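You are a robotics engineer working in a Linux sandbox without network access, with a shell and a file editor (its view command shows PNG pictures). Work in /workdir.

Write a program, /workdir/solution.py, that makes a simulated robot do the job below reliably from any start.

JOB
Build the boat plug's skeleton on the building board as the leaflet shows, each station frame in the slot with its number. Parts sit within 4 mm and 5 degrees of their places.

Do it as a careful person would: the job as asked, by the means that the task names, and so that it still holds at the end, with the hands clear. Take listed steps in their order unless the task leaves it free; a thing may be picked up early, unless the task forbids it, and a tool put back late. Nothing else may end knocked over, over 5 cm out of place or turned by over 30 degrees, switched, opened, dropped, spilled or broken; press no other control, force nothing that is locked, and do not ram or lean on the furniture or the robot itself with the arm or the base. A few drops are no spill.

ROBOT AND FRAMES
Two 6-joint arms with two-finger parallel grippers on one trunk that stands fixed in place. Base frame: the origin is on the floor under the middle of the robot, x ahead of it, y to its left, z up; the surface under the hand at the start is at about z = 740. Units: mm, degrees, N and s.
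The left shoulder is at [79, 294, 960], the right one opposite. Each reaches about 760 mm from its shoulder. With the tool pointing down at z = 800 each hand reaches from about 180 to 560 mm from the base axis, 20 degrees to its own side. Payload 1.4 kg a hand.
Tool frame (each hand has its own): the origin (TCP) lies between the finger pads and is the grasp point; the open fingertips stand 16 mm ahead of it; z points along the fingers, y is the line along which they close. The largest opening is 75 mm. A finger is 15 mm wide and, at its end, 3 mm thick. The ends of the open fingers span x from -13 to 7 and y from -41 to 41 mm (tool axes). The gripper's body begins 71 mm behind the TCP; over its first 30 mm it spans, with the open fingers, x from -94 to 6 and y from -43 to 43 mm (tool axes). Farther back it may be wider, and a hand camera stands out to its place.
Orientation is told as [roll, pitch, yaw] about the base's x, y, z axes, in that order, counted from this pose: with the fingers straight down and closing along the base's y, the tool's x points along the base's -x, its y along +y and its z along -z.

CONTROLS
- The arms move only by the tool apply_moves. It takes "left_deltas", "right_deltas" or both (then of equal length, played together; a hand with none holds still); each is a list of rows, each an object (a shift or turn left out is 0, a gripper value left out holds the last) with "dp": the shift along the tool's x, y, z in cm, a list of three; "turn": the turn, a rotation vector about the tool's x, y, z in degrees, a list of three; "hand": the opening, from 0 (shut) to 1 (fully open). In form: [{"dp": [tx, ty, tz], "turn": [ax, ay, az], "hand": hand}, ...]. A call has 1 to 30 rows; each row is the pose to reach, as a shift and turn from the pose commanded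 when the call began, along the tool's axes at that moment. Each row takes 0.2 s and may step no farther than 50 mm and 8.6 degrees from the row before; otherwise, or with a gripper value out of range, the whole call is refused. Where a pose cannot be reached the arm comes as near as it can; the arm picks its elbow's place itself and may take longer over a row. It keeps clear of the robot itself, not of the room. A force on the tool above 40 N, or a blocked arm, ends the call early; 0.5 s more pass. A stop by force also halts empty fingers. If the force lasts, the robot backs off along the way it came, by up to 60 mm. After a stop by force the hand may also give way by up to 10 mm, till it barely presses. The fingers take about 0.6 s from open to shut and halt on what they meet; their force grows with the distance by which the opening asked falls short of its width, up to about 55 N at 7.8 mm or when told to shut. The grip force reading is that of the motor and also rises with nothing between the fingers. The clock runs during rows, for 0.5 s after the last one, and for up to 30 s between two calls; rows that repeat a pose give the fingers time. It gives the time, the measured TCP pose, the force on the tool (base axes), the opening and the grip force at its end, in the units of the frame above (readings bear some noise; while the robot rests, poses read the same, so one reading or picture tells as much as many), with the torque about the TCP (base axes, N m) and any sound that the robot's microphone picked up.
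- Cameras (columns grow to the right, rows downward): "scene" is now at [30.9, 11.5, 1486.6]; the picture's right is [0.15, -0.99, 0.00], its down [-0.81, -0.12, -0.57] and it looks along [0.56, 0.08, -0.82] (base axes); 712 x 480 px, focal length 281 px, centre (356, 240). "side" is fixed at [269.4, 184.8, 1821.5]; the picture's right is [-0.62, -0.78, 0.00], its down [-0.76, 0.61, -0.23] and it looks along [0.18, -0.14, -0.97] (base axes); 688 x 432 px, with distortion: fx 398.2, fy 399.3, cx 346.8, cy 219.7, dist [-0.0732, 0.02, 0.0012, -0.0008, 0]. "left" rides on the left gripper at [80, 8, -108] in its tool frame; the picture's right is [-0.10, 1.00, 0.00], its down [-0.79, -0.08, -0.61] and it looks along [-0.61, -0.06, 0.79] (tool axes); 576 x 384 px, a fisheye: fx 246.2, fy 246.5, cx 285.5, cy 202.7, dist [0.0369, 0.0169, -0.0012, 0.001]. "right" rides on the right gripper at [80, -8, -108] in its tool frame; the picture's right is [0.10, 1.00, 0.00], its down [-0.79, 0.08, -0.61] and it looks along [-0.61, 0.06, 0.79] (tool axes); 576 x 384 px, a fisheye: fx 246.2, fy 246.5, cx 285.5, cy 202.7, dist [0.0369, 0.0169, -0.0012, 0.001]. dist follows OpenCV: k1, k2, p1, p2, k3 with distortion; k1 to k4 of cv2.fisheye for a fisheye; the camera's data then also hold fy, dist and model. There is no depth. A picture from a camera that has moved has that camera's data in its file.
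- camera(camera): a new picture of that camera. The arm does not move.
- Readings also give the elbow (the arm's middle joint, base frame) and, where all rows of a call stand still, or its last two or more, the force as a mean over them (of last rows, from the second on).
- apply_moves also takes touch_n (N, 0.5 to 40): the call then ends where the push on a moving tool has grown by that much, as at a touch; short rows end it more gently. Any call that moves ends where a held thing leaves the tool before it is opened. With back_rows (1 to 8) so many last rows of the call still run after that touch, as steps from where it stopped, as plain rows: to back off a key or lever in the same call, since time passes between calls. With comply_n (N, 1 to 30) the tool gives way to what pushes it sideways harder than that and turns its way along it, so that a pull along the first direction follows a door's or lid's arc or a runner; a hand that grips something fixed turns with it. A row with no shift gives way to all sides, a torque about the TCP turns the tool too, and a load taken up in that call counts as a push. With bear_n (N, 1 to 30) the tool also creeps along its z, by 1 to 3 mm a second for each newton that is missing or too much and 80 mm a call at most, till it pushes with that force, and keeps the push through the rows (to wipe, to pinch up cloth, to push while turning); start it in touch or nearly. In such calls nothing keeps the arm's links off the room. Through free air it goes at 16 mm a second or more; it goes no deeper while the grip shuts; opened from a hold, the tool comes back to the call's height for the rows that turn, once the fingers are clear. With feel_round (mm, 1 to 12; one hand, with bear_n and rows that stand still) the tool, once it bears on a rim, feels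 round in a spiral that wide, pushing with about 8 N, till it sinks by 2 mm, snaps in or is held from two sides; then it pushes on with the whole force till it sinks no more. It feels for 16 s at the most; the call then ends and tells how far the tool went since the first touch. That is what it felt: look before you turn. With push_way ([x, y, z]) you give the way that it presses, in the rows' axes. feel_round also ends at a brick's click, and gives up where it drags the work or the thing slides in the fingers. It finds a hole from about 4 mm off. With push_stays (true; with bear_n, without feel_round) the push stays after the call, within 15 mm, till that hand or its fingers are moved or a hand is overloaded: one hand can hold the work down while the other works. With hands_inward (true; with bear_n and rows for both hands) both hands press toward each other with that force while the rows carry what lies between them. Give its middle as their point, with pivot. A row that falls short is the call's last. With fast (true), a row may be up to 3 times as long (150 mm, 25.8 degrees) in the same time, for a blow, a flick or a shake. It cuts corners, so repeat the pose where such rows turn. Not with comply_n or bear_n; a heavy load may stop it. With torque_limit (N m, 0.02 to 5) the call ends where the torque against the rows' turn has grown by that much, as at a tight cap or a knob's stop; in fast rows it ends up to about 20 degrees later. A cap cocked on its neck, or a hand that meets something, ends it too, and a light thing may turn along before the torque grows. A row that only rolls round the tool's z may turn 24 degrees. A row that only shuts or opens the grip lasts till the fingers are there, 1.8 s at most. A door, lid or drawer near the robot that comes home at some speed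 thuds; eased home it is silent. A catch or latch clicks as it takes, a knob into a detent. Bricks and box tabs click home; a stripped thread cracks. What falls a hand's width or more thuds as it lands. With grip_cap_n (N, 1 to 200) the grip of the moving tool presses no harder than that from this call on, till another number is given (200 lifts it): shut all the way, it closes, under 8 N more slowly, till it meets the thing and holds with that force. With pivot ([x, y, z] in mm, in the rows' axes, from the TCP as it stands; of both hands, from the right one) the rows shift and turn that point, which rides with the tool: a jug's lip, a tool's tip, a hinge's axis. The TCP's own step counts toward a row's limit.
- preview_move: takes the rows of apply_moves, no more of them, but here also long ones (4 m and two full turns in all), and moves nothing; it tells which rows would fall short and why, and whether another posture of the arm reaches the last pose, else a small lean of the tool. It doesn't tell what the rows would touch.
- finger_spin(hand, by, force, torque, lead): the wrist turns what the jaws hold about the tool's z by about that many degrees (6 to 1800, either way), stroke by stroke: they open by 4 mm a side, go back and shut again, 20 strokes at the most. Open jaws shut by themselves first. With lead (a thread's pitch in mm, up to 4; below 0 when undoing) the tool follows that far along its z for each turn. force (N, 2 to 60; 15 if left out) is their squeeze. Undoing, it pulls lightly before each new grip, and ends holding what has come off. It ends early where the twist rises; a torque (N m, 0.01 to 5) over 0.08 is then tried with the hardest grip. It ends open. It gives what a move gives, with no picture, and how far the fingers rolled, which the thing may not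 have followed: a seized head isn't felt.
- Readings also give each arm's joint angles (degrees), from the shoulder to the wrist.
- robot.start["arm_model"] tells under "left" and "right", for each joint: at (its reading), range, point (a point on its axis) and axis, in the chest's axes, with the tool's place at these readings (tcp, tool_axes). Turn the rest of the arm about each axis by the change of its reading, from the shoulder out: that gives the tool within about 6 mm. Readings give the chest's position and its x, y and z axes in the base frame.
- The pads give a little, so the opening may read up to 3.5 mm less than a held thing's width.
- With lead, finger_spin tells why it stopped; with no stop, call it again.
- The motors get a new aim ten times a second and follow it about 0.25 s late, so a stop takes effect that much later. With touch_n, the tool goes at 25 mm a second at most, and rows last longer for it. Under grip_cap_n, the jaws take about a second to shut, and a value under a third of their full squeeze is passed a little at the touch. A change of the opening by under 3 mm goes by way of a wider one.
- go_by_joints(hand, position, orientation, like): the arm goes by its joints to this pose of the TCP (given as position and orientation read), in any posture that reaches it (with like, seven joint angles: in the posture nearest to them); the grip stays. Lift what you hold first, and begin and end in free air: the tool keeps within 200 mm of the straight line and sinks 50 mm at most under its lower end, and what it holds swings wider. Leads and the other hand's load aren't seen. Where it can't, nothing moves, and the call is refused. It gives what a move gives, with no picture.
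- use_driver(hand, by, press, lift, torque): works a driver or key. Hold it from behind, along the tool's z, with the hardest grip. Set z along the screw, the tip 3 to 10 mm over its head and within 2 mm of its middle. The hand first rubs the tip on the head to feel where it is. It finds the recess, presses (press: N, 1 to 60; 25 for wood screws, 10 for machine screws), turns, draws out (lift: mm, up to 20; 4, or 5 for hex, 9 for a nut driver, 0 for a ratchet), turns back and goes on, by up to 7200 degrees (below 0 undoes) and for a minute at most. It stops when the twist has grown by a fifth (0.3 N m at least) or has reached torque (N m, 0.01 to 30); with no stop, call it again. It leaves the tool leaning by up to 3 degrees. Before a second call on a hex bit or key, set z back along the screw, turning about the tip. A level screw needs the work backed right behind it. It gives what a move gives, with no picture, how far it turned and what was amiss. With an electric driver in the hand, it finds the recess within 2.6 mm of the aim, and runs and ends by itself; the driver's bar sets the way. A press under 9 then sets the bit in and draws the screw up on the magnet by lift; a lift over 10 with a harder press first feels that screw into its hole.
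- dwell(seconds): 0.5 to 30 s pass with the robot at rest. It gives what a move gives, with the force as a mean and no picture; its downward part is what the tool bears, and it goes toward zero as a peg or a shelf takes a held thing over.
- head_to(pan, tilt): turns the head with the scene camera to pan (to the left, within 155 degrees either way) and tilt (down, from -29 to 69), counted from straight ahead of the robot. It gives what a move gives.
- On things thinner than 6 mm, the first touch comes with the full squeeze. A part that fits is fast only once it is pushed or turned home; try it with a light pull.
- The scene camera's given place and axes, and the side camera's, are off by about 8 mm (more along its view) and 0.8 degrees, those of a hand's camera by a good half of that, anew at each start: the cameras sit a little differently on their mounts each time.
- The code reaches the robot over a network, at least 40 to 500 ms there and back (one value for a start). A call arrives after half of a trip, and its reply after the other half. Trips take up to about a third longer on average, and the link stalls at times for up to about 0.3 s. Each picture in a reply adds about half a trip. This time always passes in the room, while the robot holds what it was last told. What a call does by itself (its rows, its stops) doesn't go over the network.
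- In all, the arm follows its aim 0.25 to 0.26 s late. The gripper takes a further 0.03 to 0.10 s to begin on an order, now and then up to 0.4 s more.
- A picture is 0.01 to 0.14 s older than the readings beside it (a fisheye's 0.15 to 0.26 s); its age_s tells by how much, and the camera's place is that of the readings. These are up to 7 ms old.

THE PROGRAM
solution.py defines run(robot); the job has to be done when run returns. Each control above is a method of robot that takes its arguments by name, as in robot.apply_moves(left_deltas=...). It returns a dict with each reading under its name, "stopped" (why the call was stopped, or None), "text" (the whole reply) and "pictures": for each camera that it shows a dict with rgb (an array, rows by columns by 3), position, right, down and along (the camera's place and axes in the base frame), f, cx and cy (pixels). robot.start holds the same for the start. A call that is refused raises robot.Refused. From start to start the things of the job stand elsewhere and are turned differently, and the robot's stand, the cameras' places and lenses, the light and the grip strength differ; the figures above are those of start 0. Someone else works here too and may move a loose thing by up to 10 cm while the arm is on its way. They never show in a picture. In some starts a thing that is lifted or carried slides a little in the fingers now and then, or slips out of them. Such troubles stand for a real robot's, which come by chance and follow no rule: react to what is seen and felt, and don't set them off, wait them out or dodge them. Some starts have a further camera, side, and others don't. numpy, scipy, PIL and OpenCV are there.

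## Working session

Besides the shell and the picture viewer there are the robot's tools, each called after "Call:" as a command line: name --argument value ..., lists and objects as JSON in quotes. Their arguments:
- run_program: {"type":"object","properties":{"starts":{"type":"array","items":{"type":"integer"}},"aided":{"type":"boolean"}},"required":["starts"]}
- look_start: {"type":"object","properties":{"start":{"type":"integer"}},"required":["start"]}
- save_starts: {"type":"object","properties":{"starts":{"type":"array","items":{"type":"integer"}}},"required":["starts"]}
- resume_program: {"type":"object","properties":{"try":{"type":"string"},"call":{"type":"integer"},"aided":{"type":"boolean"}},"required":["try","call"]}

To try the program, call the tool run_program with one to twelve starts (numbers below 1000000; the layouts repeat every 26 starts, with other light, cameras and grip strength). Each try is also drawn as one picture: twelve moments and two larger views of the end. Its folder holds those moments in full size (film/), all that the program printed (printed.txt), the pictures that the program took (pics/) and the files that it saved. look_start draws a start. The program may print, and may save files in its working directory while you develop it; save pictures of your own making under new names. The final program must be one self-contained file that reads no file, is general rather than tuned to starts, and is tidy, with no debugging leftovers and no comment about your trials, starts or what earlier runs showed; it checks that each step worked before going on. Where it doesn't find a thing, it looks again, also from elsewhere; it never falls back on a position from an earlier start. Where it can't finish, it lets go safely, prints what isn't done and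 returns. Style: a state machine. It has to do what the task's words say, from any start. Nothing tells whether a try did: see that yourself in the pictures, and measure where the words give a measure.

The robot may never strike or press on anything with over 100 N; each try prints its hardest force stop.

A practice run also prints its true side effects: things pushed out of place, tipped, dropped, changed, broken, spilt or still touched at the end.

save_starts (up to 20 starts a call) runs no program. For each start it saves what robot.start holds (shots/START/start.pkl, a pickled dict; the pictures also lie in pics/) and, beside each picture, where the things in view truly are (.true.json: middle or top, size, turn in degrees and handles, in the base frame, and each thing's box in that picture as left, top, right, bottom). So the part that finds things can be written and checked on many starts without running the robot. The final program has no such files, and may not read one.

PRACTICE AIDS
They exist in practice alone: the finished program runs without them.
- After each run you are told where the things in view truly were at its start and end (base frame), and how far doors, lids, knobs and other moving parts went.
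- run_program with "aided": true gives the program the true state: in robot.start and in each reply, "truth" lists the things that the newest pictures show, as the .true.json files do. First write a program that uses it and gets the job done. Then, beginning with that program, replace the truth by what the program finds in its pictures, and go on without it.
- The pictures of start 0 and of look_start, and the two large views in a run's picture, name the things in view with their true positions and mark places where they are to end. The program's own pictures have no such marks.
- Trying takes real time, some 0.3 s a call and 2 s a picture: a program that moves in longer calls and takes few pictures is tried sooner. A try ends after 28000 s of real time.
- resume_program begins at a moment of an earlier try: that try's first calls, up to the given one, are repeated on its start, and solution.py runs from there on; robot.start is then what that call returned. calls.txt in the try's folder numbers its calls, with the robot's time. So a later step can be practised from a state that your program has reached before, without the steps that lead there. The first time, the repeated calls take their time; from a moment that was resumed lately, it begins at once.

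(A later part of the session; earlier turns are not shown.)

```bash
cd /workdir; cat src/a_geom.py src/b_mesh.py src/c_parts.py
```

```text
import copy
import dataclasses
import functools
import itertools
import math

import cv2
import numpy as np
from scipy.optimize import linear_sum_assignment
from scipy.spatial.transform import Rotation

# ---------------------------------------------------------------------------
# Poses (4 x 4 matrices, mm and degrees)
# ---------------------------------------------------------------------------

DOWN = np.diag([-1.0, 1.0, -1.0])
UP = np.array([0.0, 0.0, 1.0])
SAME = np.eye(4)


def unit(v):
    return v / (np.linalg.norm(v, axis=-1, keepdims=True) + 1e-12)


def rot(vector):
    return cv2.Rodrigues(np.radians(np.asarray(vector, float)))[0]


def rotvec(matrix):
    return np.degrees(Rotation.from_matrix(matrix[:3, :3]).as_rotvec())


def pose(position=(0, 0, 0), turn=(0, 0, 0)):
    """A pose from a position and a rotation vector or matrix; or a stack of them."""
    T = np.zeros(np.shape(position)[:-1] + (4, 4))
    T[..., :3, :3] = rot(turn) if np.ndim(turn) == 1 else turn
    T[..., :3, 3] = position
    T[..., 3, 3] = 1
    return T


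def inv(T):
    return np.linalg.inv(T)


def carry(T, points):
    """Points moved by a pose, or by each of a stack of poses."""
    moved = np.asarray(points, float) @ np.swapaxes(T[..., :3, :3], -1, -2)
    return moved + (T[:3, 3] if T.ndim == 2 else T[..., None, :3, 3])


def nudged(T, step):
    """T shifted and turned along its own axes."""
    return T @ pose(step[:3], step[3:])


def between(A, B):
    """The step, along A's axes, that nudges A to B."""
    D = inv(A) @ B
    return np.r_[D[:3, 3], rotvec(D)]


def shifted(T, shift):
    return pose(shift) @ T


def yaw_of(T):
    return math.degrees(math.atan2(T[1, 0] - T[0, 1], T[0, 0] + T[1, 1]))


def tilt_of(T):
    return math.degrees(math.acos(np.clip(T[2, 2], -1, 1)))


# ---------------------------------------------------------------------------
# Solids
# ---------------------------------------------------------------------------

COLOURS = {
    "table": (135, 145, 150), "pine": (228, 200, 152), "pit": (160, 140, 106),
    "brown": (190, 132, 78), "green": (105, 195, 150), "mahogany": (150, 72, 56),
    "red": (190, 52, 44), "blue": (48, 92, 175), "steel": (200, 200, 200),
    "black": (52, 52, 52), "paper": (235, 238, 235),
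}


def triangulate(points):
    """Ear clipping of a flat polygon; gives triples of indices."""
    normal = np.cross(points, np.roll(points, -1, 0)).sum(0)
    left, triangles = list(range(len(points))), []
    while len(left) > 3:
        for k in range(len(left)):
            ear = [left[k - 1], left[k], left[(k + 1) % len(left)]]
            a, b, c = points[ear]
            rest = points[[i for i in left if i not in ear]]
            inside = np.all([np.cross(v - u, rest - u) @ normal > -1e-6
                             for u, v in ((a, b), (b, c), (c, a))], 0)
            if np.cross(b - a, c - b) @ normal > 0 and not inside.any():
                break
        triangles.append(ear)
        left.pop(k)
    return triangles + [left]


def box(x, y, z, colour):
    return [[(x[0], y[0], h), (x[1], y[0], h), (x[1], y[1], h), (x[0], y[1], h)] for h in z], colour


def plate(outline, across, thickness, colour):
    """An upright plate; `across` is the axis (0 or 1) of its thickness."""
    return [[(t, u, z) if across == 0 else (u, t, z) for u, z in outline]
            for t in (-thickness / 2, thickness / 2)], colour


class Shape:
    """A union of solids, each a stack of rings with a colour."""

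    def __init__(self, solids):
        vertices, faces, colours = [], [], []
        for rings, colour in solids:
            rings = np.array(rings, float)
            area = np.cross(rings[0], np.roll(rings[0], -1, 0)).sum(0)
            if area @ (rings[1] - rings[0]).mean(0) < 0:
                rings = rings[:, ::-1]
            index = len(vertices) + np.arange(rings[..., 0].size).reshape(rings.shape[:2])
            vertices += list(rings.reshape(-1, 3))
            own = [list(index[0, ::-1]), list(index[-1])]
            for a, b in zip(index, index[1:]):
                own += [[a[k - 1], a[k], b[k], b[k - 1]] for k in range(len(a))]
            faces += own
            colours += [np.log(COLOURS[colour])] * len(own)
        self.vertices = V = np.array(vertices)
        self.normals = unit(np.array([np.cross(V[f], np.roll(V[f], -1, 0)).sum(0) for f in faces]))
        self.anchors = np.array([V[f].mean(0) for f in faces])
        self.colours = np.array(colours)
        triangles, sides = [], {}
        for n, f in enumerate(faces):
            parts = triangulate(V[f]) if len(f) > 4 else [(0, 1, 2), (0, 2, 3)][:len(f) - 2]
            triangles += [[f[i] for i in t] + [n] for t in parts]
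            for k in range(len(f)):
                sides.setdefault(tuple(sorted((f[k - 1], f[k]))), []).append(n)
        self.triangles = np.array(triangles)
        self.edges = np.array([[*ends, *pair] for ends, pair in sides.items()])
        self.sharp = (self.normals[self.edges[:, 2]] * self.normals[self.edges[:, 3]]).sum(1) < 0.8
        self.low, self.high = V.min(0), V.max(0)
        self.middle = (self.low + self.high) / 2

    @functools.lru_cache(None)
    def cloud(self, spacing):
        """Points on the surface, about so far apart."""
        points = [self.vertices]
        for a, b, c in self.vertices[self.triangles[:, :3]]:
            n = 1 + int(max(np.linalg.norm([b - a, c - b, a - c], axis=1)) / spacing)
            i, j = np.triu_indices(n + 1)
            points.append(a + np.outer(i, b - a) / n + np.outer(j - i, c - a) / n)
        points = np.concatenate(points)
        first = np.unique(np.round(points / spacing) @ (1e8, 1e4, 1), return_index=True)[1]
        return points[np.union1d(first, np.arange(len(self.vertices)))]


# ---------------------------------------------------------------------------
# The kit. Each part's own axes are those of the board when it is in its place: y runs from
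# the bow to the stern, z is up, and the origin lies in the middle of the part's foot.
# ---------------------------------------------------------------------------

TABLE = 740.0
SLOT_FLOOR, BOARD_TOP = 17.6, 34.3
RACK_FLOOR, RACK_TOP, RACK_PITCH = 9.0, 23.3, 50.0
SHOULDER, SIDE_NOTCH, KEEL_NOTCH = 19.0, 40.9, 52.9
STATIONS = 135.0 - 54.0 * np.arange(6)
FRAME_SIZES = ((66.7, 66.7), (74.8, 73.4), (77.4, 80.7), (74.7, 80.7), (66.2, 76.7), (52.4, 70.4))
BOW_POCKET, STERN_POCKET = -185.0, 183.0
FIN_PINS, RUDDER_PINS, PIN_HEIGHT = (-25.0, 15.0), (134.6, 152.5), 12.0
STRINGER_BEND = 9.55e-4


def hull_section(half_width, height, angles):
    """Points (x, z) of the superellipse that all sections of the hull follow."""
    power = 2 / 2.54
    return np.c_[half_width * np.sign(np.cos(angles)) * np.abs(np.cos(angles)) ** power,
                 SHOULDER + (height - SHOULDER) * np.abs(np.sin(angles)) ** power]


def frame_shape(k):
    half_width, height = FRAME_SIZES[k]
    from_widest = abs(STATIONS[k] - 27)
    notch, gap = 56.65 - 9.6e-4 * from_widest ** 2, 13.8 + 0.026 * from_widest
    outer, inner, keel = (math.acos((x / half_width) ** 1.27) for x in (notch + gap / 2, notch - gap / 2, 6.75))
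    half = [(30, 0), (30, SHOULDER), *hull_section(half_width, height, np.linspace(0, outer, 5)),
            (notch + gap / 2, SIDE_NOTCH), (notch - gap / 2, SIDE_NOTCH),
            *hull_section(half_width, height, np.linspace(inner, keel, 5)), (6.75, KEEL_NOTCH)]
    return Shape([plate(half + [(-x, z) for x, z in half[::-1]], 1, 12, "brown")])


def block_shape(sections, tenon):
    rings = [[(x, y, z) for x, z in hull_section(half_width, height, np.linspace(0, math.pi, 15))]
             for y, half_width, height in sections]
    return Shape([(rings, "green"), box((-tenon[0], tenon[0]), (-tenon[1], tenon[1]), (0, SHOULDER), "green")])


def stringer_shape():
    return Shape([([[(x - STRINGER_BEND * y * y, y, z) for x, z in ((-6.15, 0), (6.15, 0), (6.15, 14), (-6.15, 14))]
                    for y in np.linspace(-165.4, 165.4, 13)], "pine")])


def batten_shape():
    profile = [(166.5, 0), (-166.5, 0), (-166.5, 14), (-48.5, 28), (41, 28), (121.5, 14), (166.5, 14)]
    corners = np.arange(6) * math.pi / 3
    pins = [([[(2.6 * math.cos(a), y + 2.6 * math.sin(a), z) for a in corners] for z in (foot, foot + PIN_HEIGHT)],
             "steel") for places, foot in ((FIN_PINS, 28), (RUDDER_PINS, 14)) for y in places]
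    return Shape([plate(profile, 0, 12, "mahogany")] + pins)


def blade_shape(half_length, top_front, height, colour):
    outline = [(half_length, 0), (-half_length, 0), (-half_length, 13.7), (top_front, height), (half_length, height)]
    return Shape([plate(outline, 0, 12, colour)])


def board_shape():
    wall, levels = 41.9, (SLOT_FLOOR, BOARD_TOP)
    solids = [box((-74.8, 74.4), (-234.7, 234.7), (0, SLOT_FLOOR), "pine"),
              box((-40, 40), (-217, 213), (1, SLOT_FLOOR + 0.05), "pit")]
    holes = [(BOW_POCKET, 17.4, 14.35), *((y, 6.32, 30.25) for y in STATIONS[::-1]), (STERN_POCKET, 15.45, 25.3)]
    reached = -219
    for y, half_length, half_width in holes:
        along = (y - half_length, y + half_length)
        solids += [box((-wall, wall), (reached, along[0]), levels, "pine"),
                   box((-wall, -half_width), along, levels, "pine"), box((half_width, wall), along, levels, "pine")]
        reached = along[1]
    return Shape(solids + [box((-wall, wall), (reached, 215), levels, "pine")])


BOARD = board_shape()
RACK = Shape([box((-54.9, 54.9), (-74.8, 74.8), (0, 8.4), "pit"), box((-41.7, 41.7), (-70.5, 70.5), (8.4, RACK_TOP), "pit")])
FULL_RACK = Shape([box((-55, 55), (-75, 75), (0, 12), "pit"),
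                   plate([(70, 25), (70, 55), (40, 82), (-40, 82), (-70, 55), (-70, 25)], 1, 112, "brown")])
RACK_SLOTS = [pose((0, y, RACK_FLOOR)) for y in (-RACK_PITCH, 0, RACK_PITCH)]
LEAFLET = Shape([plate([(0, 0), (134, 265), (137, 264), (3, 0)], 1, 420, "paper")])
FRAMES = [frame_shape(k) for k in range(6)]
STERN = block_shape(((-15.1, 57.1, 67), (15.1, 49.9, 62)), (25, 15))
BOW = block_shape(((17, 36.9, 67.2), (0.3, 30.1, 64.4), (-16.5, 21.1, 58.6), (-33.2, 9.9, 49.6)), (13.8, 17))
STRINGER, BATTEN = stringer_shape(), batten_shape()
FIN, RUDDER = blade_shape(35.9, -11.9, 55, "red"), blade_shape(18.9, -2.7, 42, "blue")
```

```bash
cd /workdir; cat src/d_see.py src/e_arm.py
```

```text
# ---------------------------------------------------------------------------
# Pictures, and the fitting of shapes to their edges
# ---------------------------------------------------------------------------

TONES = np.array([[1, 1, 1], [1.5, 0, -1.5], [-1, 2, -1]]).T / [3, 2, 2]


class Picture:
    """A picture with its lens; `tones` holds log brightness and two log colour ratios."""

    def __init__(self, data):
        self.rgb = np.asarray(data["rgb"])
        self.focal = np.array([data["f"], data.get("fy", data["f"])])
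        self.centre = np.array([data["cx"], data["cy"]]) - 0.5
        self.fisheye = data.get("model") == "fisheye"
        self.dist = np.array(data.get("dist", np.zeros(5)), float)
        u, _, v = np.linalg.svd(np.array([data["right"], data["down"], data["along"]]).T)
        self.told = pose(data["position"], u @ v)
        self.tones = (np.log(self.rgb + 12.0) @ TONES).astype(np.float32)
        self.soft = cv2.GaussianBlur(self.rgb.astype(np.float32), (0, 0), 0.6)
        self.slopes = {}

    def project(self, points):
        x, y, z = np.moveaxis(points, -1, 0)
        k = self.dist
        if self.fisheye:
            r = np.hypot(x, y) + 1e-9
            angle = np.arctan2(r, z)
            a = np.minimum(angle ** 2, 2.5)
            gain = angle * (1 + a * (k[0] + a * (k[1] + a * (k[2] + a * k[3])))) / r
            u, v = x * gain, y * gain
        else:
            u, v = x / np.maximum(z, 1e-3), y / np.maximum(z, 1e-3)
            a = np.minimum(u * u + v * v, 2.5)
            gain = 1 + a * (k[0] + a * (k[1] + a * k[4]))
            u, v = (u * gain + 2 * k[2] * u * v + k[3] * (a + 2 * u * u),
                    v * gain + k[2] * (a + 2 * v * v) + 2 * k[3] * u * v)
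        return np.stack([u, v], -1) * self.focal + self.centre

    def rays(self, pixels):
        flat = (np.asarray(pixels, float) - self.centre) / self.focal
        aim = flat.copy()
        for _ in range(8):
            if self.fisheye:
                angle = np.linalg.norm(aim, axis=-1, keepdims=True) + 1e-9
                rays = np.concatenate([aim * np.sin(angle) / angle, np.cos(angle)], -1)
            else:
                rays = unit(np.concatenate([aim, np.ones_like(aim[..., :1])], -1))
            aim += flat - (self.project(rays) - self.centre) / self.focal
        return rays

    def shows(self, points, margin=6):
        pixels = self.project(points)
        inside = ((pixels > margin) & (pixels < np.array(self.rgb.shape[1::-1]) - margin)).all(-1)
        return inside & (unit(points)[..., 2] > (0.46 if self.fisheye else 0.3))

    def slope(self, pixels, normals, blur):
        """The change of the tones along the normals, at pixels of shape (points, places, 2)."""
        if blur not in self.slopes:
            soft = cv2.GaussianBlur(self.tones, (0, 0), blur)
            gain = 2.5 * math.hypot(blur, 0.9) / 8
            self.slopes[blur] = [cv2.Sobel(soft, -1, i, 1 - i, scale=gain) for i in (1, 0)]
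        grid = pixels.astype(np.float32)
        gx, gy = (cv2.remap(g, grid, None, cv2.INTER_LINEAR) for g in self.slopes[blur])
        return gx * normals[:, None, :1] + gy * normals[:, None, 1:]

    def edge_offset(self, pixels, normals):
        """How far along the normals the colour changes fastest, for edges within a pixel or so."""
        offsets = np.arange(-2.0, 2.1, 0.5)
        grid = (pixels[:, None] + offsets[:, None] * normals[:, None]).astype(np.float32)
        values = cv2.remap(self.soft, grid, None, cv2.INTER_CUBIC)
        change = values[:, 2:] - values[:, :-2]
        change = (change * change[:, 3:4]).sum(-1)
        best = change[:, 1:-1].argmax(1) + 1
        before, here, after = (change[np.arange(len(best)), best + k] for k in (-1, 0, 1))
        fine = 0.25 * (after - before) / np.maximum(2 * here - before - after, 1e-6)
        return offsets[best + 1] + np.clip(fine, -0.25, 0.25)


def cast(rays, scene, up):
    """Depth and expected tones along rays; the scene lists (shape, pose in the camera)."""
    depth = np.full(len(rays), 1e6)
    tones = np.tile(np.log(COLOURS["table"]) @ TONES, (len(rays), 1))
    for shape, T in scene:
        V = carry(T, shape.vertices)
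        centre = carry(T, shape.middle)
        radius, distance = np.linalg.norm(shape.high - shape.middle), np.linalg.norm(centre)
        spread = math.sqrt(1 - (radius / distance) ** 2) if distance > radius else -1
        near = np.flatnonzero(rays @ centre / distance >= spread)
        a, b, c = (V[shape.triangles[:, k]] for k in range(3))
        normal = np.cross(b - a, c - a)
        height = (normal * a).sum(1)
        front = np.flatnonzero(height < -1e-6)
        if not len(near) or not len(front):
            continue
        hit = np.ones((len(near), len(front)), bool)
        for u, v in ((a, b), (b, c), (c, a)):
            hit &= rays[near].astype(np.float32) @ np.cross(u[front], v[front]).T.astype(np.float32) <= 0
        ray, triangle = np.nonzero(hit)
        ray, triangle = near[ray], front[triangle]
        far = height[triangle] / np.minimum((rays[ray] * normal[triangle]).sum(1), -1e-9)
        np.minimum.at(depth, ray, far)
        first = far <= depth[ray]
        face = shape.triangles[triangle[first], 3]
        light = 0.55 + 0.45 * np.clip(shape.normals[face] @ (up @ T[:3, :3]), -0.3, 1)
        tones[ray[first]] = (shape.colours[face] + np.log(light)[:, None]) @ TONES
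    return depth, tones


class Outline:
    """Points on the edges of some bodies that a picture should show, with the step in tone there.

    `bodies` lists (shape, pose) in the frame whose pose in the camera is T; `others` lists
    (shape, pose in the camera) of what else may stand before or behind them.
    """

    def __init__(self, picture, bodies, T, others, up, spacing=3.0):
        points, tangents, self.source = [], [], []
        for n, (shape, B) in enumerate(bodies):
            M = T @ B
            facing = ((shape.anchors - inv(M)[:3, 3]) * shape.normals).sum(1) < 0
            one, two = facing[shape.edges[:, 2]], facing[shape.edges[:, 3]]
            ends = shape.edges[(one != two) | (shape.sharp & one), :2]
            a, b = (carry(M, shape.vertices[ends[:, k]]) for k in (0, 1))
            length = np.linalg.norm(unit(a) - unit(b), axis=1) * picture.focal[0]
            count = np.diff(np.round(np.r_[0, np.cumsum(length / spacing)])).astype(int)
            edge = np.repeat(np.arange(len(ends)), count)
            share = (np.arange(len(edge)) - (np.cumsum(count) - count)[edge] + 0.5) / count[edge]
            points.append(a[edge] + (b - a)[edge] * share[:, None])
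            tangents.append(unit(b - a)[edge])
            self.source.append(np.c_[np.full(len(edge), n), ends[edge], share])
        P, tangent, source = map(np.concatenate, (points, tangents, self.source))
        keep = picture.shows(P)
        P, tangent, source = P[keep], tangent[keep], source[keep]
        ray = unit(P)
        side = unit(np.cross(tangent, ray))
        offsets = np.array([-1.7, -0.08, 0.08, 1.7])[:, None, None] / picture.focal[0]
        scene = [(shape, T @ B) for shape, B in bodies] + list(others)
        depth, tones = cast(unit(ray + offsets * side).reshape(-1, 3), scene, up)
        depth, tones = depth.reshape(4, -1), tones.reshape(4, -1, 3)
        step = tones[2] - tones[1]
        size = np.linalg.norm(step, axis=1)
        blend = np.maximum(np.linalg.norm(tones[0] - tones[1], axis=1),
                           np.linalg.norm(tones[3] - tones[2], axis=1))
        keep = (depth[1:3].min(0) > np.linalg.norm(P, axis=1) - 1.2) & (size > 0.16) & (blend < 0.4 * size)
        P, tangent, side = P[keep], tangent[keep], side[keep]
        pixels = picture.project(P)
        along = unit(picture.project(P + 0.1 * tangent) - pixels)
        across = picture.project(P + 0.1 * side) - pixels
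        self.normals = unit(across - along * (across * along).sum(1, keepdims=True))
        self.points, self.step, self.source = carry(inv(T), P), step[keep], source[keep]
        self.picture = picture

    def __len__(self):
        return len(self.points)

    def thinned(self, count):
        few, stride = copy.copy(self), 1 + len(self) // count
        few.points, few.normals, few.step = self.points[::stride], self.normals[::stride], self.step[::stride]
        return few

    def pixels(self, T):
        return self.picture.project(carry(T, self.points))

    def response(self, pixels, blur):
        """How well the picture at these pixels looks like each point's edge, from 0 to 1."""
        slope = self.picture.slope(pixels, self.normals, blur)
        tint = np.linalg.norm(self.step[:, 1:], axis=1)[:, None]
        colour = (slope[..., 1:] * unit(self.step[:, None, 1:])).sum(-1)
        bright = slope[..., 0] * np.sign(self.step[:, None, 0])
        tinted = np.maximum(colour, 0)
        tinted = tinted + np.minimum(np.abs(bright), 2 * tinted)
        strength = np.where(tint > 0.15, tinted / (0.2 + tint), np.maximum(bright, -0.5 * bright) / 0.3)
        return strength / (strength + 0.5)

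    def match(self, T, reach):
        """For each point the best edge within reach: its place along the normal, and a weight."""
        pixels = self.pixels(T)
        offsets = np.arange(-reach - 1, reach + 1.01, 0.5)
        seen = self.response(pixels[:, None] + offsets[:, None] * self.normals[:, None], 0.6)
        before, here, after = seen[:, :-2], seen[:, 1:-1], seen[:, 2:]
        peaks = np.where((here >= before) & (here > after), here, 0)
        best = (peaks * np.exp(-0.5 * (offsets[1:-1] / reach) ** 2)).argmax(1)
        weight = np.clip((peaks[np.arange(len(best)), best] - 0.2) / 0.3, 0, 1)
        coarse = pixels + offsets[1:-1][best, None] * self.normals
        return (coarse * self.normals).sum(1) + self.picture.edge_offset(coarse, self.normals), weight

    def misses(self, T, found):
        return (self.pixels(T) * self.normals).sum(1) - found


class Fit:
    """The pose in the camera that best lays some bodies' edges on a picture.

    The search starts from `guess`, whose uncertainty along its own axes is `spread` (6 x 6).
    It leaves `pose`, `step` (from the guess), `cov`, `count` (edge points in view) and `score`
    (the share of them that lie on a fitting edge).
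    """

    def __init__(self, picture, bodies, guess, spread, others, up, spacing=3.0):
        self.guess, self.stiffness = guess, np.linalg.inv(spread)
        self.pose, self.step, self.cov, self.score = guess, np.zeros(6), spread, 0.0
        outline = Outline(picture, bodies, guess, others, up, spacing)
        self.outline, self.count = outline, len(outline)
        if self.count < 8:
            return
        motion = self.motion(outline, self.step)
        wander = math.sqrt(np.einsum("nai,ij,naj->", motion, spread, motion) / (2 * self.count))
        starts = [self.step] + (self.search(outline, motion, spread, wander) if wander > 1.2 else [])
        results = []
        for step in starts:
            for reach in (6, 4, 3) if wander > 3 else (3,):
                step = self.improve(outline, step, reach)[0]
            if any(np.abs(motion @ (step - r[1])).mean() < 0.4 for r in results):
                continue
            fresh = Outline(picture, bodies, nudged(guess, step), others, up, spacing)
            if len(fresh) < 8:
                continue
            for reach in (2.5, 2, 1.5):
                step, cov, score = self.improve(fresh, step, reach)
            results.append((score - 0.004 * step @ self.stiffness @ step, step, cov, score, fresh))
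        if results:
            _, self.step, self.cov, self.score, self.outline = max(results, key=lambda r: r[0])
            self.pose, self.count = nudged(guess, self.step), len(self.outline)

    def motion(self, outline, step):
        """How each point's pixel moves with each of the step's six parts."""
        here = outline.pixels(nudged(self.guess, step))
        return np.stack([outline.pixels(nudged(self.guess, step + 0.01 * e)) - here
                         for e in np.eye(6)], -1) / 0.01

    def search(self, outline, motion, spread, wander):
        """Steps to start from: the best shifts across the picture of some likely poses."""
        mean = motion.mean(0)
        gain = spread @ mean.T @ np.linalg.inv(mean @ spread @ mean.T + 0.01 * np.eye(2))
        rest = spread - gain @ mean @ spread
        values, vectors = np.linalg.eigh(rest)
        root = vectors * np.sqrt(np.maximum(values, 0))
        _, sizes, ways = np.linalg.svd((motion @ root).reshape(-1, 6), full_matrices=False)
        sizes /= math.sqrt(len(motion))
        levels = [np.linspace(-2, 2, 2 * min(int(s / 1.2), n) + 1) * (s >= 1.2)
                  for s, n in zip(sizes, (3, 2, 1))]
        radius = min(3 * wander, 60)
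        line = np.linspace(-radius, radius, 2 * int(radius / (3.0 if wander > 5 else 1.5)) + 1)
        shifts = np.stack(np.meshgrid(line, line), -1).reshape(-1, 2)
        few = outline.thinned(150)
        tried = []
        for level in itertools.product(*levels):
            step = root @ ways[:3].T @ level
            pixels = few.pixels(nudged(self.guess, step))
            seen = few.response(pixels[:, None] + shifts, 1.8 if wander > 5 else 1.0).mean(0)
            seen -= 0.004 * ((shifts ** 2).sum(1) / wander ** 2 + np.dot(level, level))
            tried.append((seen.max(), step, pixels + shifts[seen.argmax()]))
        starts = []
        for _, step, target in sorted(tried, key=lambda t: -t[0])[:3]:
            for _ in range(2):
                J = self.motion(few, step).reshape(-1, 6)
                miss = (few.pixels(nudged(self.guess, step)) - target).ravel()
                step = step - np.linalg.solve(J.T @ J / 25 + self.stiffness,
                                              J.T @ miss / 25 + self.stiffness @ step)
            starts.append(step)
        return starts

    def improve(self, outline, step, reach):
        found, weight = outline.match(nudged(self.guess, step), reach)
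        J = (self.motion(outline, step) * outline.normals[..., None]).sum(1)
        noise = 0.25 * max(1.0, len(outline) / 70)
        for _ in range(3):
            miss = outline.misses(nudged(self.guess, step), found)
            trust = weight / (1 + (miss / (0.45 * reach)) ** 2) ** 2 / noise
            H = J.T @ (J * trust[:, None]) + self.stiffness
            step = step - np.linalg.solve(H, J.T @ (trust * miss) + self.stiffness @ step)
        return step, np.linalg.inv(H), float(np.mean(weight * np.exp(-0.5 * (miss / 0.8) ** 2)))


def spread_of(*deviations):
    return np.diag(np.square(deviations, dtype=float))


# ---------------------------------------------------------------------------
# The arms: kinematics, and what lies between their readings and the truth
# ---------------------------------------------------------------------------

SIDES = {"left": 1, "right": -1}
UPPER_ARM, FOREARM, WRIST_LINK = 264.0, math.hypot(245, 60), 74.0
FOREARM_BEND = math.atan2(60, 245)
WRIST_TO_TCP = np.array([44.0, 0.0, 166.3])
JOINT_LOW = np.array([-148, -88, 22, -88, 2, -118.0])
JOINT_HIGH = np.array([173, 118, 165, 88, 178, 118.0])


def about(axis, degrees):
    """Rotation matrices about one of the three axes, for any array of angles."""
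    angle = np.radians(degrees)
    i, j = (axis + 1) % 3, (axis + 2) % 3
    R = np.zeros(np.shape(angle) + (3, 3))
    R[..., axis, axis] = 1
    R[..., i, i] = R[..., j, j] = np.cos(angle)
    R[..., j, i] = np.sin(angle)
    R[..., i, j] = -R[..., j, i]
    return R


def arm_links(side, q):
    """The shoulder, elbow, wrist and hand points, and the tool's pose, at joint angles q (..., 6)."""
    A = about(2, -side * q[..., 0])
    points = [A @ (20, 0, 0) + (60, 300 * side, 960)]
    for k, zero, link in ((1, 0, (0, 0, UPPER_ARM)), (2, 90, (245, 0, 60)), (3, 90, (0, 0, -WRIST_LINK))):
        A = A @ about(1, q[..., k] - zero)
        points.append(points[-1] + A @ link)
    A = A @ about(0, side * (q[..., 4] - 90)) @ about(2, side * q[..., 5]) @ DOWN
    return np.stack(points, -2), pose(points[-1] + A @ WRIST_TO_TCP, A)


def forward(side, q):
    return arm_links(side, q)[1]


def joint_margin(q):
    return np.minimum(q - JOINT_LOW, JOINT_HIGH - q).min(-1)


def joints_for(side, T):
    """Joint angles for tool poses; the elbow comes out overstretched where one is too far."""
    x, y, z = np.moveaxis(T[..., :3, 3] - T[..., :3, :3] @ WRIST_TO_TCP - (60, 300 * side, 960), -1, 0)
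    swing = np.arctan2(y, x)
    M = about(2, -np.degrees(swing)) @ T[..., :3, :3] @ DOWN
    pitch = np.arctan2(M[..., 0, 2], M[..., 2, 2])
    out, z = np.hypot(x, y) + WRIST_LINK * np.sin(pitch) - 20, z + WRIST_LINK * np.cos(pitch)
    fold = (out ** 2 + z ** 2 - UPPER_ARM ** 2 - FOREARM ** 2) / (2 * UPPER_ARM * FOREARM)
    elbow = np.arccos(np.clip(fold, -1, 1))
    lean = np.arctan2(out, z) - np.arctan2(FOREARM * np.sin(elbow), UPPER_ARM + FOREARM * np.cos(elbow))
    elbow = elbow + FOREARM_BEND
    return np.degrees(np.stack([-side * swing, lean, elbow, pitch - lean - elbow + math.pi,
                                math.pi / 2 - side * np.arcsin(np.clip(M[..., 1, 2], -1, 1)),
                                side * np.arctan2(M[..., 1, 0], M[..., 1, 1])], -1))


def tool_pose(position, angles):
    return pose(position, Rotation.from_euler("xyz", angles, degrees=True).as_matrix() @ DOWN)


def read_pose(reply, hand):
    return tool_pose(reply[hand + "_position"], reply[hand + "_orientation"])


class Calibration:
    """A Kalman filter for one arm's errors, in the frame that the board sets.

    Its state: joint offsets (6), offsets that belong to the present posture (6), sag under the
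    arm's weight (4), the shift of the arm's foot (3) and of the camera on its mount (6).
    """

    LOCAL = np.array([0.08, 0.1, 0.15, 0.2, 0.2, 0.2])
    BORNE = np.array([[1.5, 1, 1], [0, 1, 1], [0, 0, 1], [0, 0, 1]])

    def __init__(self, side, mount):
        self.side, self.nominal = side, mount
        self.state = np.zeros(25)
        self.state[12:16] = -0.04, -0.35, -0.15, -0.8
        self.cov = spread_of(1.3, 1.2, 1.5, 2, 2, 3, *self.LOCAL, 0.1, 0.2, 0.3, 0.4,
                             12, 12, 4, 4.5, 3.5, 5, 0.4, 0.4, 0.4)
        self.posture = None

    def errors(self, q, state):
        """How far the true joint angles lie from the read ones."""
        points, tool = arm_links(self.side, q)
        masses = np.stack([points[..., 1, :], points[..., 2, :], tool[..., :3, :] @ (-44, 0, -120, 1)], -2)
        levers = self.BORNE @ masses - self.BORNE.sum(1)[:, None] * points
        across = about(2, -self.side * q[..., 0])[..., 1]
        axes = np.stack([across] * 3 + [self.side * unit(np.cross(tool[..., :3, 2], across))], -2)
        torques = (levers[..., 1] * axes[..., 0] - levers[..., 0] * axes[..., 1]) / 100
        return state[:6] + state[6:12] + (state[12:16] * torques) @ np.eye(4, 6, 1)

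    def tool(self, q, state=None):
        """The tool's true pose at the read joint angles q."""
        x = self.state if state is None else state
        return shifted(forward(self.side, q + self.errors(q, x)), x[16:19])

    def joints(self, T):
        """The joint readings at which the tool truly has pose T, and how far they are from their limits."""
        true = joints_for(self.side, shifted(T, -self.state[16:19]))
        q = true - self.errors(true - self.state[:6], self.state)
        return q, np.minimum(joint_margin(q), true[..., 2] - JOINT_LOW[2])

    def mount(self, state=None):
        x = self.state if state is None else state
        return pose(x[19:22], x[22:25]) @ self.nominal

    def camera(self, q, state=None):
        return self.tool(q, state) @ self.mount(state)

    def arrive(self, q):
        """Forgets what belonged to the last posture, as far as the arm has left it."""
        if self.posture is not None:
            keep = np.ones(25)
            keep[6:12] = math.exp(-0.1 - np.linalg.norm(q - self.posture) / 40)
            self.state *= keep
            self.cov *= np.outer(keep, keep)
            self.cov[6:12, 6:12] += np.diag(self.LOCAL ** 2 * (1 - keep[6:12] ** 2))
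        self.posture = q

    def expect(self, sight):
        """Where `sight(state)` should lie in the camera, how that hangs on the state, and its spread."""
        guess = sight(self.state)
        J = np.array([between(guess, sight(self.state + 0.01 * e)) for e in np.eye(25)]).T / 0.01
        return guess, J, J @ self.cov @ J.T + 1e-4 * np.eye(6)

    def learn(self, sight, fit):
        """Takes in a fit, whose starting spread also held that of the seen thing's own pose."""
        J, spread = self.expect(sight)[1], np.linalg.inv(fit.stiffness)
        gain = self.cov @ J.T @ fit.stiffness
        own = J @ gain @ fit.step
        self.state += gain @ fit.step
        for _ in range(2):
            self.state += gain @ (own - between(fit.guess, sight(self.state)))
        self.cov -= gain @ (spread - fit.cov) @ gain.T


@functools.lru_cache(64)
def gripper_shapes(width):
    """The fingers, and the body above them, at an opening in mm."""
    sections = ((16, -6, 0, 2.9), (-10, -28, 0.6, 7.5), (-18.8, -36.6, 1.5, 11), (-49.3, -63, 2.9, 23.7))
    fingers = [([[(6, s * (width / 2 + inner), z), (6, s * (width / 2 + outer), z),
                  (back, s * (width / 2 + 0.4 * inner + 0.6 * outer), z), (back, s * (width / 2 + inner), z)]
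                 for z, back, inner, outer in sections], "black") for s in (1, -1)]
    roots = [([[(8, s * (width / 2 + 1), z), (8, s * (width / 2 + 29), z),
                (back, s * (width / 2 + 29), z), (back, s * (width / 2 + 1), z)]
               for z, back in ((-48, -64), (-62, -96), (-72, -96))], "black") for s in (1, -1)]
    span = max(48, width / 2 + 29)
    body = [box((-96, 9), (-span, span), (-100, -58), "black"), box((-80, -8), (-36, 36), (-200, -100), "black")]
    return Shape(fingers), Shape(roots + body)


@functools.lru_cache(64)
def gripper_cloud(width):
    """Points on the gripper and its camera, for clearance checks."""
    fingers, body = gripper_shapes(width)
    camera = Shape([box((64, 98), (-24, 24), (-126, -92), "black"), box((0, 70), (-14, 14), (-135, -115), "black")])
    return np.concatenate([fingers.cloud(5), body.cloud(16), camera.cloud(10)])
```

```bash
cd /workdir; cat src/f_find.py src/g_plan.py
```

```text
# ---------------------------------------------------------------------------
# Finding things on the table by colour and silhouette
# ---------------------------------------------------------------------------

CELL = 2.0
GRID_CORNER, GRID_SIZE = np.array([-20.0, -800.0]), (500, 800)
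GRID = np.dstack([np.moveaxis(np.indices(GRID_SIZE), 0, -1) * CELL + GRID_CORNER, np.full(GRID_SIZE, TABLE)])
HUES = {"wood": (-7, 32, 0.14), "red": (-50, -10, 0.22), "green": (98, 150, 0.17), "blue": (165, 205, 0.25)}


def cells(points):
    index = np.round((points[..., :2] - GRID_CORNER) / CELL).astype(int)
    return np.clip(index[..., 0], 0, GRID_SIZE[0] - 1), np.clip(index[..., 1], 0, GRID_SIZE[1] - 1)


def grown(image, radius):
    return cv2.dilate(image, np.ones((2 * int(radius / CELL) + 1,) * 2, np.uint8))


def resting(shape, attitude, x, y, yaw):
    """The pose of a shape that lies on the table with its middle over (x, y)."""
    R = rot([0, 0, yaw]) @ attitude
    middle = R @ shape.middle
    return pose((x - middle[0], y - middle[1], TABLE - (shape.vertices @ R[2]).min()), R)


def put_down(shape, T):
    """The pose nearest to T in which the shape rests upright on the table."""
    return resting(shape, np.eye(3), *carry(T, shape.middle)[:2], yaw_of(T))


def half_turned(shape, T):
    middle = carry(T, shape.middle)
    return pose(middle, (0, 0, 180)) @ shifted(T, -middle)


class TopView:
    """A picture redrawn on the plane of the table, without the known things in it."""

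    def __init__(self, picture, camera, known=()):
        self.eye = camera[:3, 3]
        points = carry(inv(camera), GRID)
        self.tones = cv2.remap(picture.tones, picture.project(points).astype(np.float32), None, cv2.INTER_LINEAR)
        hidden = np.zeros(GRID_SIZE, np.uint8)
        for shape, T in known:
            self.paint(hidden, shape, T)
        self.seen = picture.shows(points, 2) & (grown(hidden, 4) == 0)
        sample = self.tones[self.seen & (np.abs(GRID[..., 0] - 470) < 230) & (np.abs(GRID[..., 1]) < 580)]
        if len(sample) > 100:
            sample = sample[sample[:, 0] > np.percentile(sample[:, 0], 75) - 0.7]
            self.tones -= np.median(sample[sample[:, 1] < np.percentile(sample[:, 1], 70)], 0)
        self.tint = np.hypot(self.tones[..., 1], self.tones[..., 2])
        self.hue = (np.degrees(np.arctan2(self.tones[..., 2], self.tones[..., 1])) + 90) % 360 - 90
        self.seen &= (self.tones[..., 0] > -0.6) | (self.tint > 0.25)

    def paint(self, mask, shape, T, corner=(0, 0)):
        V = carry(T, shape.vertices)
        spots = self.eye + (V - self.eye) * (self.eye[2] - TABLE) / np.maximum(self.eye[2] - V[:, 2:], 10)
        spots = np.round(8 * ((spots[:, :2] - GRID_CORNER) / CELL - corner)[:, ::-1]).astype(np.int32)
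        facing = ((shape.anchors - carry(inv(T), self.eye)) * shape.normals).sum(1) < 0
        for triangle in spots[shape.triangles[facing[shape.triangles[:, 3]], :3]]:
            cv2.fillConvexPoly(mask, triangle, 1, shift=3)
        return mask

    def near_edge(self, start):
        """The x at which the table ends, going toward the robot from `start`; at most 80 mm from there."""
        profile = np.median(self.tones[:, np.abs(GRID[0, :, 1]) < 500], 1)
        change, x = np.linalg.norm((profile[6:] - profile[:-6]) * (1, 2, 2), axis=1), GRID[3:-3, 0, 0]
        edges = x[(change > 0.25) & (x < start) & (x > start - 80)]
        return edges.max() if len(edges) else start - 15

    def blobs(self, colour, least):
        low, high, tint = HUES[colour]
        tint = np.where(self.tones[..., 0] > 0.25, 0.6 * tint, tint - 0.1 * np.minimum(self.tones[..., 0], 0))
        mask = (self.seen & (self.tint > tint) & (self.hue > low) & (self.hue < high)).astype(np.uint8)
        mask = cv2.morphologyEx(mask, cv2.MORPH_CLOSE, np.ones((3, 3), np.uint8))
        count, labels, stats, _ = cv2.connectedComponentsWithStats(mask)
        return [np.argwhere(labels == n) for n in range(1, count) if stats[n, 4] * CELL ** 2 >= least]

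    def candidates(self, shape, colour, attitudes=(np.eye(3),), most=4):
        """Poses of the shape on the table that explain a blob of its colour: (overlap, pose), best first."""
        size = np.sort(shape.high - shape.low)
        found = []
        for blob in self.blobs(colour, 0.3 * size[0] * size[2] * min(1, 20 / size[0])):
            middle = blob.mean(0)
            spreads, axes = np.linalg.eigh(np.cov(blob.T))
            if not 0.06 * size[2] < CELL * math.sqrt(spreads[1]) < size[2]:
                continue
            corner = np.maximum(blob.min(0) - int(size[2] / 3), 0)
            seen = self.seen[tuple(slice(a, b) for a, b in zip(corner, blob.max(0) + int(size[2] / 3)))]
            wanted = np.zeros(seen.shape, bool)
            wanted[tuple((blob - corner).T)] = True
            lengthwise = math.degrees(math.atan2(axes[1, 1], axes[0, 1]))
            for attitude in attitudes:
                span = np.ptp(shape.vertices @ attitude.T, axis=0)
                for turn in range(0, 360, 180 if size[2] > 250 else 20):
                    yaw = lengthwise + turn - 90 * (span[1] > span[0])
                    spot = GRID_CORNER + CELL * middle
                    spot += (self.eye[:2] - spot) * span[2] / 2 / (self.eye[2] - TABLE)
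                    for _ in range(3):
                        T = resting(shape, attitude, *spot, yaw)
                        drawn = (self.paint(np.zeros(seen.shape, np.uint8), shape, T, corner) > 0) & (seen | wanted)
                        if not drawn.any():
                            break
                        spot = spot + 0.85 * CELL * (middle - corner - np.argwhere(drawn).mean(0))
                    found.append(((drawn & wanted).sum() / (drawn | wanted).sum(), T))
        return [f for f in sorted(found, key=lambda f: -f[0])[:most] if f[0] > 0.35]


def table_spread(T, shift, yaw, lift=0.3, tilt=0.3):
    """The spread, along T's own axes, of a thing that rests on something level."""
    axes = np.kron(np.eye(2), T[:3, :3].T)
    return axes @ spread_of(shift, shift, lift, tilt, tilt, yaw) @ axes.T


def spread_at(spread, T):
    """The spread of a frame, told for the pose T that rides in it."""
    J = np.array([between(T, nudged(np.eye(4), 0.01 * e) @ T) for e in np.eye(6)]).T / 0.01
    return J @ spread @ J.T


def levelled(T, height=TABLE):
    return pose((T[0, 3], T[1, 3], height), (0, 0, yaw_of(T)))


# ---------------------------------------------------------------------------
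# Parts, grips and planning
# ---------------------------------------------------------------------------

X_AXIS, Y_AXIS = np.eye(3)[:2]
PAD = np.array([0.0, 0.0, 9.0])
FULL_OPENING = 75.0
GAPS = (2, 6, 12, 24)
GAP_COSTS = np.array([np.inf, 7, 2.5, 0.5, 0])


class Setback(Exception):
    """Something did not go as planned."""


@dataclasses.dataclass
class Grips:
    """Ways to hold a part: the tool's pose on the part before and after the fingers close."""

    entry: np.ndarray
    hold: np.ndarray
    width: np.ndarray
    opening: np.ndarray
    cost: np.ndarray

    def __getitem__(self, index):
        return Grips(*(field[index] for field in vars(self).values()))

    def __len__(self):
        return len(self.cost)


def grips_at(shape, pinches, angles):
    """Grips round some pinches (point, closing axis, width, cost) that keep the palm off the part."""
    holds, widths, costs = [], [], []
    for (point, axis, width, cost), sign in itertools.product(pinches, (1, -1)):
        R = np.c_[np.cross(sign * axis, -UP), sign * axis, -UP] @ about(1, np.array(angles))
        holds.append(pose(point - R @ PAD, R))
        widths += [float(width)] * len(R)
        costs += [float(cost)] * len(R)
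    holds, widths = np.concatenate(holds), np.array(widths)
    x, y, z = np.moveaxis(carry(inv(holds), shape.cloud(10)), -1, 0)
    touches = (((z < -50) & (x > -102) & (x < 15)) | ((z < -82) & (x > 0) & (x < 108))).any(1)
    return Grips(holds, holds, widths, np.minimum(widths + 22, FULL_OPENING), np.array(costs))[~touches]


def askew(grips, T):
    """Grips that come at a free-standing part a little off square; it turns to the pads as they close."""
    pads = grips.hold[:, :3, :] @ np.r_[PAD, 1]
    upright = np.tile(T[2, :3], (len(grips), 1))
    level = unit(np.cross(grips.hold[:, :3, 1], upright))
    variants = []
    for axes, angle in [(upright, a) for a in (-40, -20, 20, 40)] + [(level, a) for a in (-14, -7, 7, 14)]:
        R = Rotation.from_rotvec(axes * angle, degrees=True).as_matrix()
        entry = pose(pads - (R @ pads[..., None])[..., 0], R) @ grips.hold
        wider = 0.7 * abs(angle) * (axes is upright)
        variants.append(dataclasses.replace(grips, entry=entry, cost=grips.cost + 3 + abs(angle) / 5,
                                            opening=np.minimum(grips.opening + wider, FULL_OPENING)))
    return Grips(*(np.concatenate(field) for field in zip(*(vars(v).values() for v in variants))))


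class Part:
    """A part of the kit. `pose` is where it was last seen; `depth` is how far it goes into its seat."""

    def __init__(self, name, shape, colour, depth, pinches, angles=range(-180, 180, 10)):
        self.name, self.shape, self.colour, self.depth = name, shape, colour, depth
        self.grips = grips_at(shape, pinches, angles)
        self.foot = shape.vertices[shape.vertices[:, 2] < 0.1]
        self.slender, self.flat = shape.high[1] > 100, pinches[0][2] < 20
        self.pose, self.slotted, self.seated = None, False, False


def make_parts():
    parts = [Part("bow block", BOW, "green", 17, [((0, -8.1, z), Y_AXIS, 50, 0) for z in (34, 38)]),
             Part("stern block", STERN, "green", 17,
                  [((x, 0, z), Y_AXIS, 30, abs(x) / 10) for x in (0, -20, 20) for z in (36, 44)])]
    for k, shape in enumerate(FRAMES):
        pinches = [((x, 0, z), Y_AXIS, 12, abs(x) / 3) for x in (0, -12, 12, -24, 24) for z in (33, 43)]
        parts.append(Part(f"frame {k + 1}", shape, "wood", 17, pinches))
    stops, leans = np.arange(-124, 125, 4), range(-60, 61, 5)
    pinches = [((-STRINGER_BEND * y * y, y, z), unit(np.array([1, 2 * STRINGER_BEND * y, 0])), 12,
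                abs(y) / 20 + (z - 9)) for y in stops for z in (9, 11.5)]
    parts += [Part("stringer", STRINGER, "wood", 31, pinches, leans) for _ in range(2)]
    pinches = [((0, y, z), X_AXIS, 12, abs(y) / 20 + (z - 12) / 3) for y in stops for z in (12, 17) if abs(y) + 8 * z < 230]
    return parts + [
        Part("keel batten", BATTEN, "red", 28, pinches, leans),
        Part("rudder", RUDDER, "blue", 12, [((0, y, z), X_AXIS, 12, abs(y) / 8) for y in (3, 8) for z in (18, 26)]),
        Part("fin", FIN, "red", 12, [((0, y, z), X_AXIS, 12, abs(y) / 8) for y in (0, -12, 12, 24) for z in (22, 32)])]


@dataclasses.dataclass
class Step:
    """A place to fill with one of some parts. It is told in the frame of the board, or of `base`."""

    choice: list
    place: np.ndarray
    base: Part = None
    filled: Part = None


def make_steps(parts):
    """The leaflet's steps in their order."""
    bow, stern, *frames, first, second, batten, rudder, fin = parts
    notch = SLOT_FLOOR + SIDE_NOTCH
    return [Step([bow], pose((0, BOW_POCKET, SLOT_FLOOR))), Step([stern], pose((0, STERN_POCKET, SLOT_FLOOR))),
            *(Step([frame], pose((0, y, SLOT_FLOOR))) for frame, y in zip(frames, STATIONS)),
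            Step([first, second], pose((55.9, -1.3, notch), (0, 0, -2.97))),
            Step([first, second], pose((-55.9, -1.3, notch), (0, 0, 182.97))),
            Step([batten], pose((0, 0, SLOT_FLOOR + KEEL_NOTCH))),
            Step([rudder], pose((0, np.mean(RUDDER_PINS), 14)), batten),
            Step([fin], pose((0, np.mean(FIN_PINS), 28)), batten)]


class Obstacles:
    """Height maps of what stands on the table, grown by each of the gaps."""

    def __init__(self, things):
        top = np.zeros(GRID_SIZE, np.float32)
        for shape, T in things:
            points = carry(T, shape.cloud(1.5 if shape is not LEAFLET else 4))
            np.maximum.at(top, cells(points), points[:, 2].astype(np.float32))
        self.heights = np.dstack([grown(top, gap) + gap for gap in GAPS])

    def room(self, points, floor=TABLE + 0.9):
        """For each cloud of points, how many of the gaps it keeps."""
        clear = (points[..., 2:] > self.heights[cells(points)]).all(-2).sum(-1)
        return clear * (points[..., 2].min(-1) > floor)


def body_room(points):
    """As Obstacles.room, for the robot's own deck and the feet of its arms."""
    x, y, z = points[..., 0], np.abs(points[..., 1]), points[..., 2]
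    deck = np.maximum.reduce([x - 166, y - 436, z - 852])
    feet = np.maximum(np.hypot(x - 60, y - 300) - 62, z - 1040)
    return np.searchsorted(GAPS, np.minimum(deck, feet).min(-1))


def hover_height(part, T, tools):
    """How far the tool rises from a grip to have its tips above the part, or the part out of its seat."""
    top = carry(T, part.shape.vertices)[:, 2].max()
    return np.maximum(top - tools[..., 2, :] @ (0, 0, 16, 1) + 16, part.depth + 14)


def reach_costs(calibration, part, T, tools):
    """What it costs the arm to come down on these tool poses; infinite where it cannot."""
    lifted = tools.copy()
    lifted[..., 2, 3] += hover_height(part, T, tools)
    margin = np.minimum(calibration.joints(tools)[1], calibration.joints(lifted)[1] + 2)
    lean = np.degrees(np.arccos(np.clip(-tools[..., 2, 2], -1, 1)))
    gaze = np.degrees(np.arccos(np.clip(-(tools @ calibration.nominal)[..., 2, 2], -1, 1)))
    cost = 0.4 * np.maximum(14 - margin, 0) + 0.03 * lean + 0.3 * np.maximum(lean - 42, 0) + 0.08 * np.maximum(gaze - 52, 0)
    return np.where((margin > 3) & (lean < 82), cost, np.inf)


def grip_costs(calibration, part, T, tools, openings, obstacles):
    """Reach costs, with those of tight room round the open gripper."""
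    cost = reach_costs(calibration, part, T, tools)
    for opening in np.unique(openings[np.isfinite(cost)]):
        cloud = gripper_cloud(opening)
        chosen = np.flatnonzero(np.isfinite(cost) & (openings == opening))
        for some in np.array_split(chosen, 1 + len(chosen) // 200):
            as_read = forward(calibration.side, calibration.joints(tools[some])[0])
            cost[some] += GAP_COSTS[obstacles.room(carry(tools[some], cloud))]
            cost[some] += GAP_COSTS[body_room(carry(as_read, cloud))] / 2
    return cost


@dataclasses.dataclass
class Plan:
    """One move of a part: to its place, or to a spot on the table from which it can get there."""

    cost: float
    hand: str
    part: Part
    grip: Grips
    target: np.ndarray
    final: bool


class Planner:
    """Chooses the hand and grip for a part and, where one grip will not do, a spot to change grips."""

    RELAY_COST = 14

    def __init__(self, calibrations, part, goal, obstacles, area):
        self.calibrations, self.part, self.goal = calibrations, part, goal
        self.obstacles, self.area = obstacles, area

    def leaving(self, hand, grips, T):
        return grip_costs(self.calibrations[hand], self.part, T, T @ grips.hold,
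                          np.minimum(grips.width + 12, FULL_OPENING), self.obstacles)

    def taking(self, hand, grips, T):
        return grips.cost + grip_costs(self.calibrations[hand], self.part, T, T @ grips.entry,
                                       grips.opening, self.obstacles)

    def plan(self, hands=tuple(SIDES)):
        """The cheapest plan from where the part lies, or None."""
        part = self.part
        best = self.onward({hand: (part.grips, self.taking(hand, part.grips, part.pose)) for hand in hands})
        if (best is None or best.cost > 2.5 * self.RELAY_COST) and not part.slotted:
            grips = askew(part.grips[::3 if part.slender else 1], part.pose)
            other = self.onward({hand: (grips, self.taking(hand, grips, part.pose)) for hand in hands})
            best = min(filter(None, (best, other)), key=lambda p: p.cost, default=None)
        return best

    def onward(self, takings):
        """The cheapest plan that starts with one of these grips, given for each hand with their costs."""
        takings = {hand: (grips[np.isfinite(cost)], cost[np.isfinite(cost)])
                   for hand, (grips, cost) in takings.items() if np.isfinite(cost).any()}
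        plans = []
        for hand, (grips, cost) in takings.items():
            cost = cost + self.leaving(hand, grips, self.goal)
            plans.append(Plan(cost.min(), hand, self.part, grips[cost.argmin()], self.goal, True))
        if plans and min(p.cost for p in plans) > self.RELAY_COST + 4:
            plans += self.relays(takings)
        return min((p for p in plans if np.isfinite(p.cost)), key=lambda p: p.cost, default=None)

    def spots(self):
        """Upright poses of the part on free table, with the cost of tight room."""
        (x0, y0), (x1, y1) = self.area
        shape = self.part.shape
        grid = np.stack(np.meshgrid(np.arange(x0, x1, 10), np.arange(y0, y1, 20), np.arange(0, 360, 15)), -1).reshape(-1, 3)
        poses = pose(np.c_[grid[:, :2], np.full(len(grid), TABLE)], about(2, grid[:, 2] + yaw_of(self.goal)))
        corners = carry(poses, list(itertools.product(*zip(shape.low, shape.high))))[..., :2]
        poses = poses[((corners > (x0, y0)) & (corners < (x1, y1))).all((1, 2))]
        poses = np.random.default_rng(0).permutation(poses)[:5000]
        room = np.concatenate([self.obstacles.room(carry(some, shape.cloud(10)), 0)
                               for some in np.array_split(poses, 20)])
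        return poses[room > 1], 1.5 * GAP_COSTS[room[room > 1]]

    @staticmethod
    def shortlist(grips, cost, count=18):
        """The cheapest grips, mixed from those that face one way and the other."""
        facing = np.round(grips.hold[:, :3, 1] * 0.8) @ (1, 3, 9) + 27 * np.round(grips.hold[:, :3, 2] * 1.3) @ (1, 5, 25)
        order = np.argsort(cost)
        rank = np.array([np.sum(facing[order[:n]] == facing[k]) for n, k in enumerate(order[:600])])
        chosen = order[:600][np.argsort(cost[order[:600]] + 0.8 * rank)[:count]]
        chosen = chosen[np.isfinite(cost[chosen])]
        return grips[chosen], cost[chosen]

    def relays(self, takings):
        part, (spots, spot_cost) = self.part, self.spots()
        firsts = {hand: self.shortlist(*taking) for hand, taking in takings.items()}
        seconds = {hand: self.shortlist(part.grips, part.grips.cost + self.leaving(hand, part.grips, self.goal))
                   for hand in SIDES}
        seconds = {hand: choice for hand, choice in seconds.items() if len(choice[1])}
        if not seconds or not len(spots):
            return []
        rough = spot_cost + sum(
            np.min([(cost + reach_costs(self.calibrations[hand], part, spots[0], spots[:, None] @ grips.hold)).min(1)
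                    for hand, (grips, cost) in choices.items()], 0) for choices in (firsts, seconds))
        plans = []
        for n in np.argsort(rough)[:60]:
            if not np.isfinite(rough[n]) or (plans and rough[n] + self.RELAY_COST > min(p.cost for p in plans)):
                break
            rest = min((cost - grips.cost + self.taking(hand, grips, spots[n])).min()
                       for hand, (grips, cost) in seconds.items())
            for hand, (grips, cost) in firsts.items():
                cost = cost + self.leaving(hand, grips, spots[n]) + rest + spot_cost[n] + self.RELAY_COST
                plans.append(Plan(cost.min(), hand, part, grips[cost.argmin()], spots[n], False))
        return plans
```

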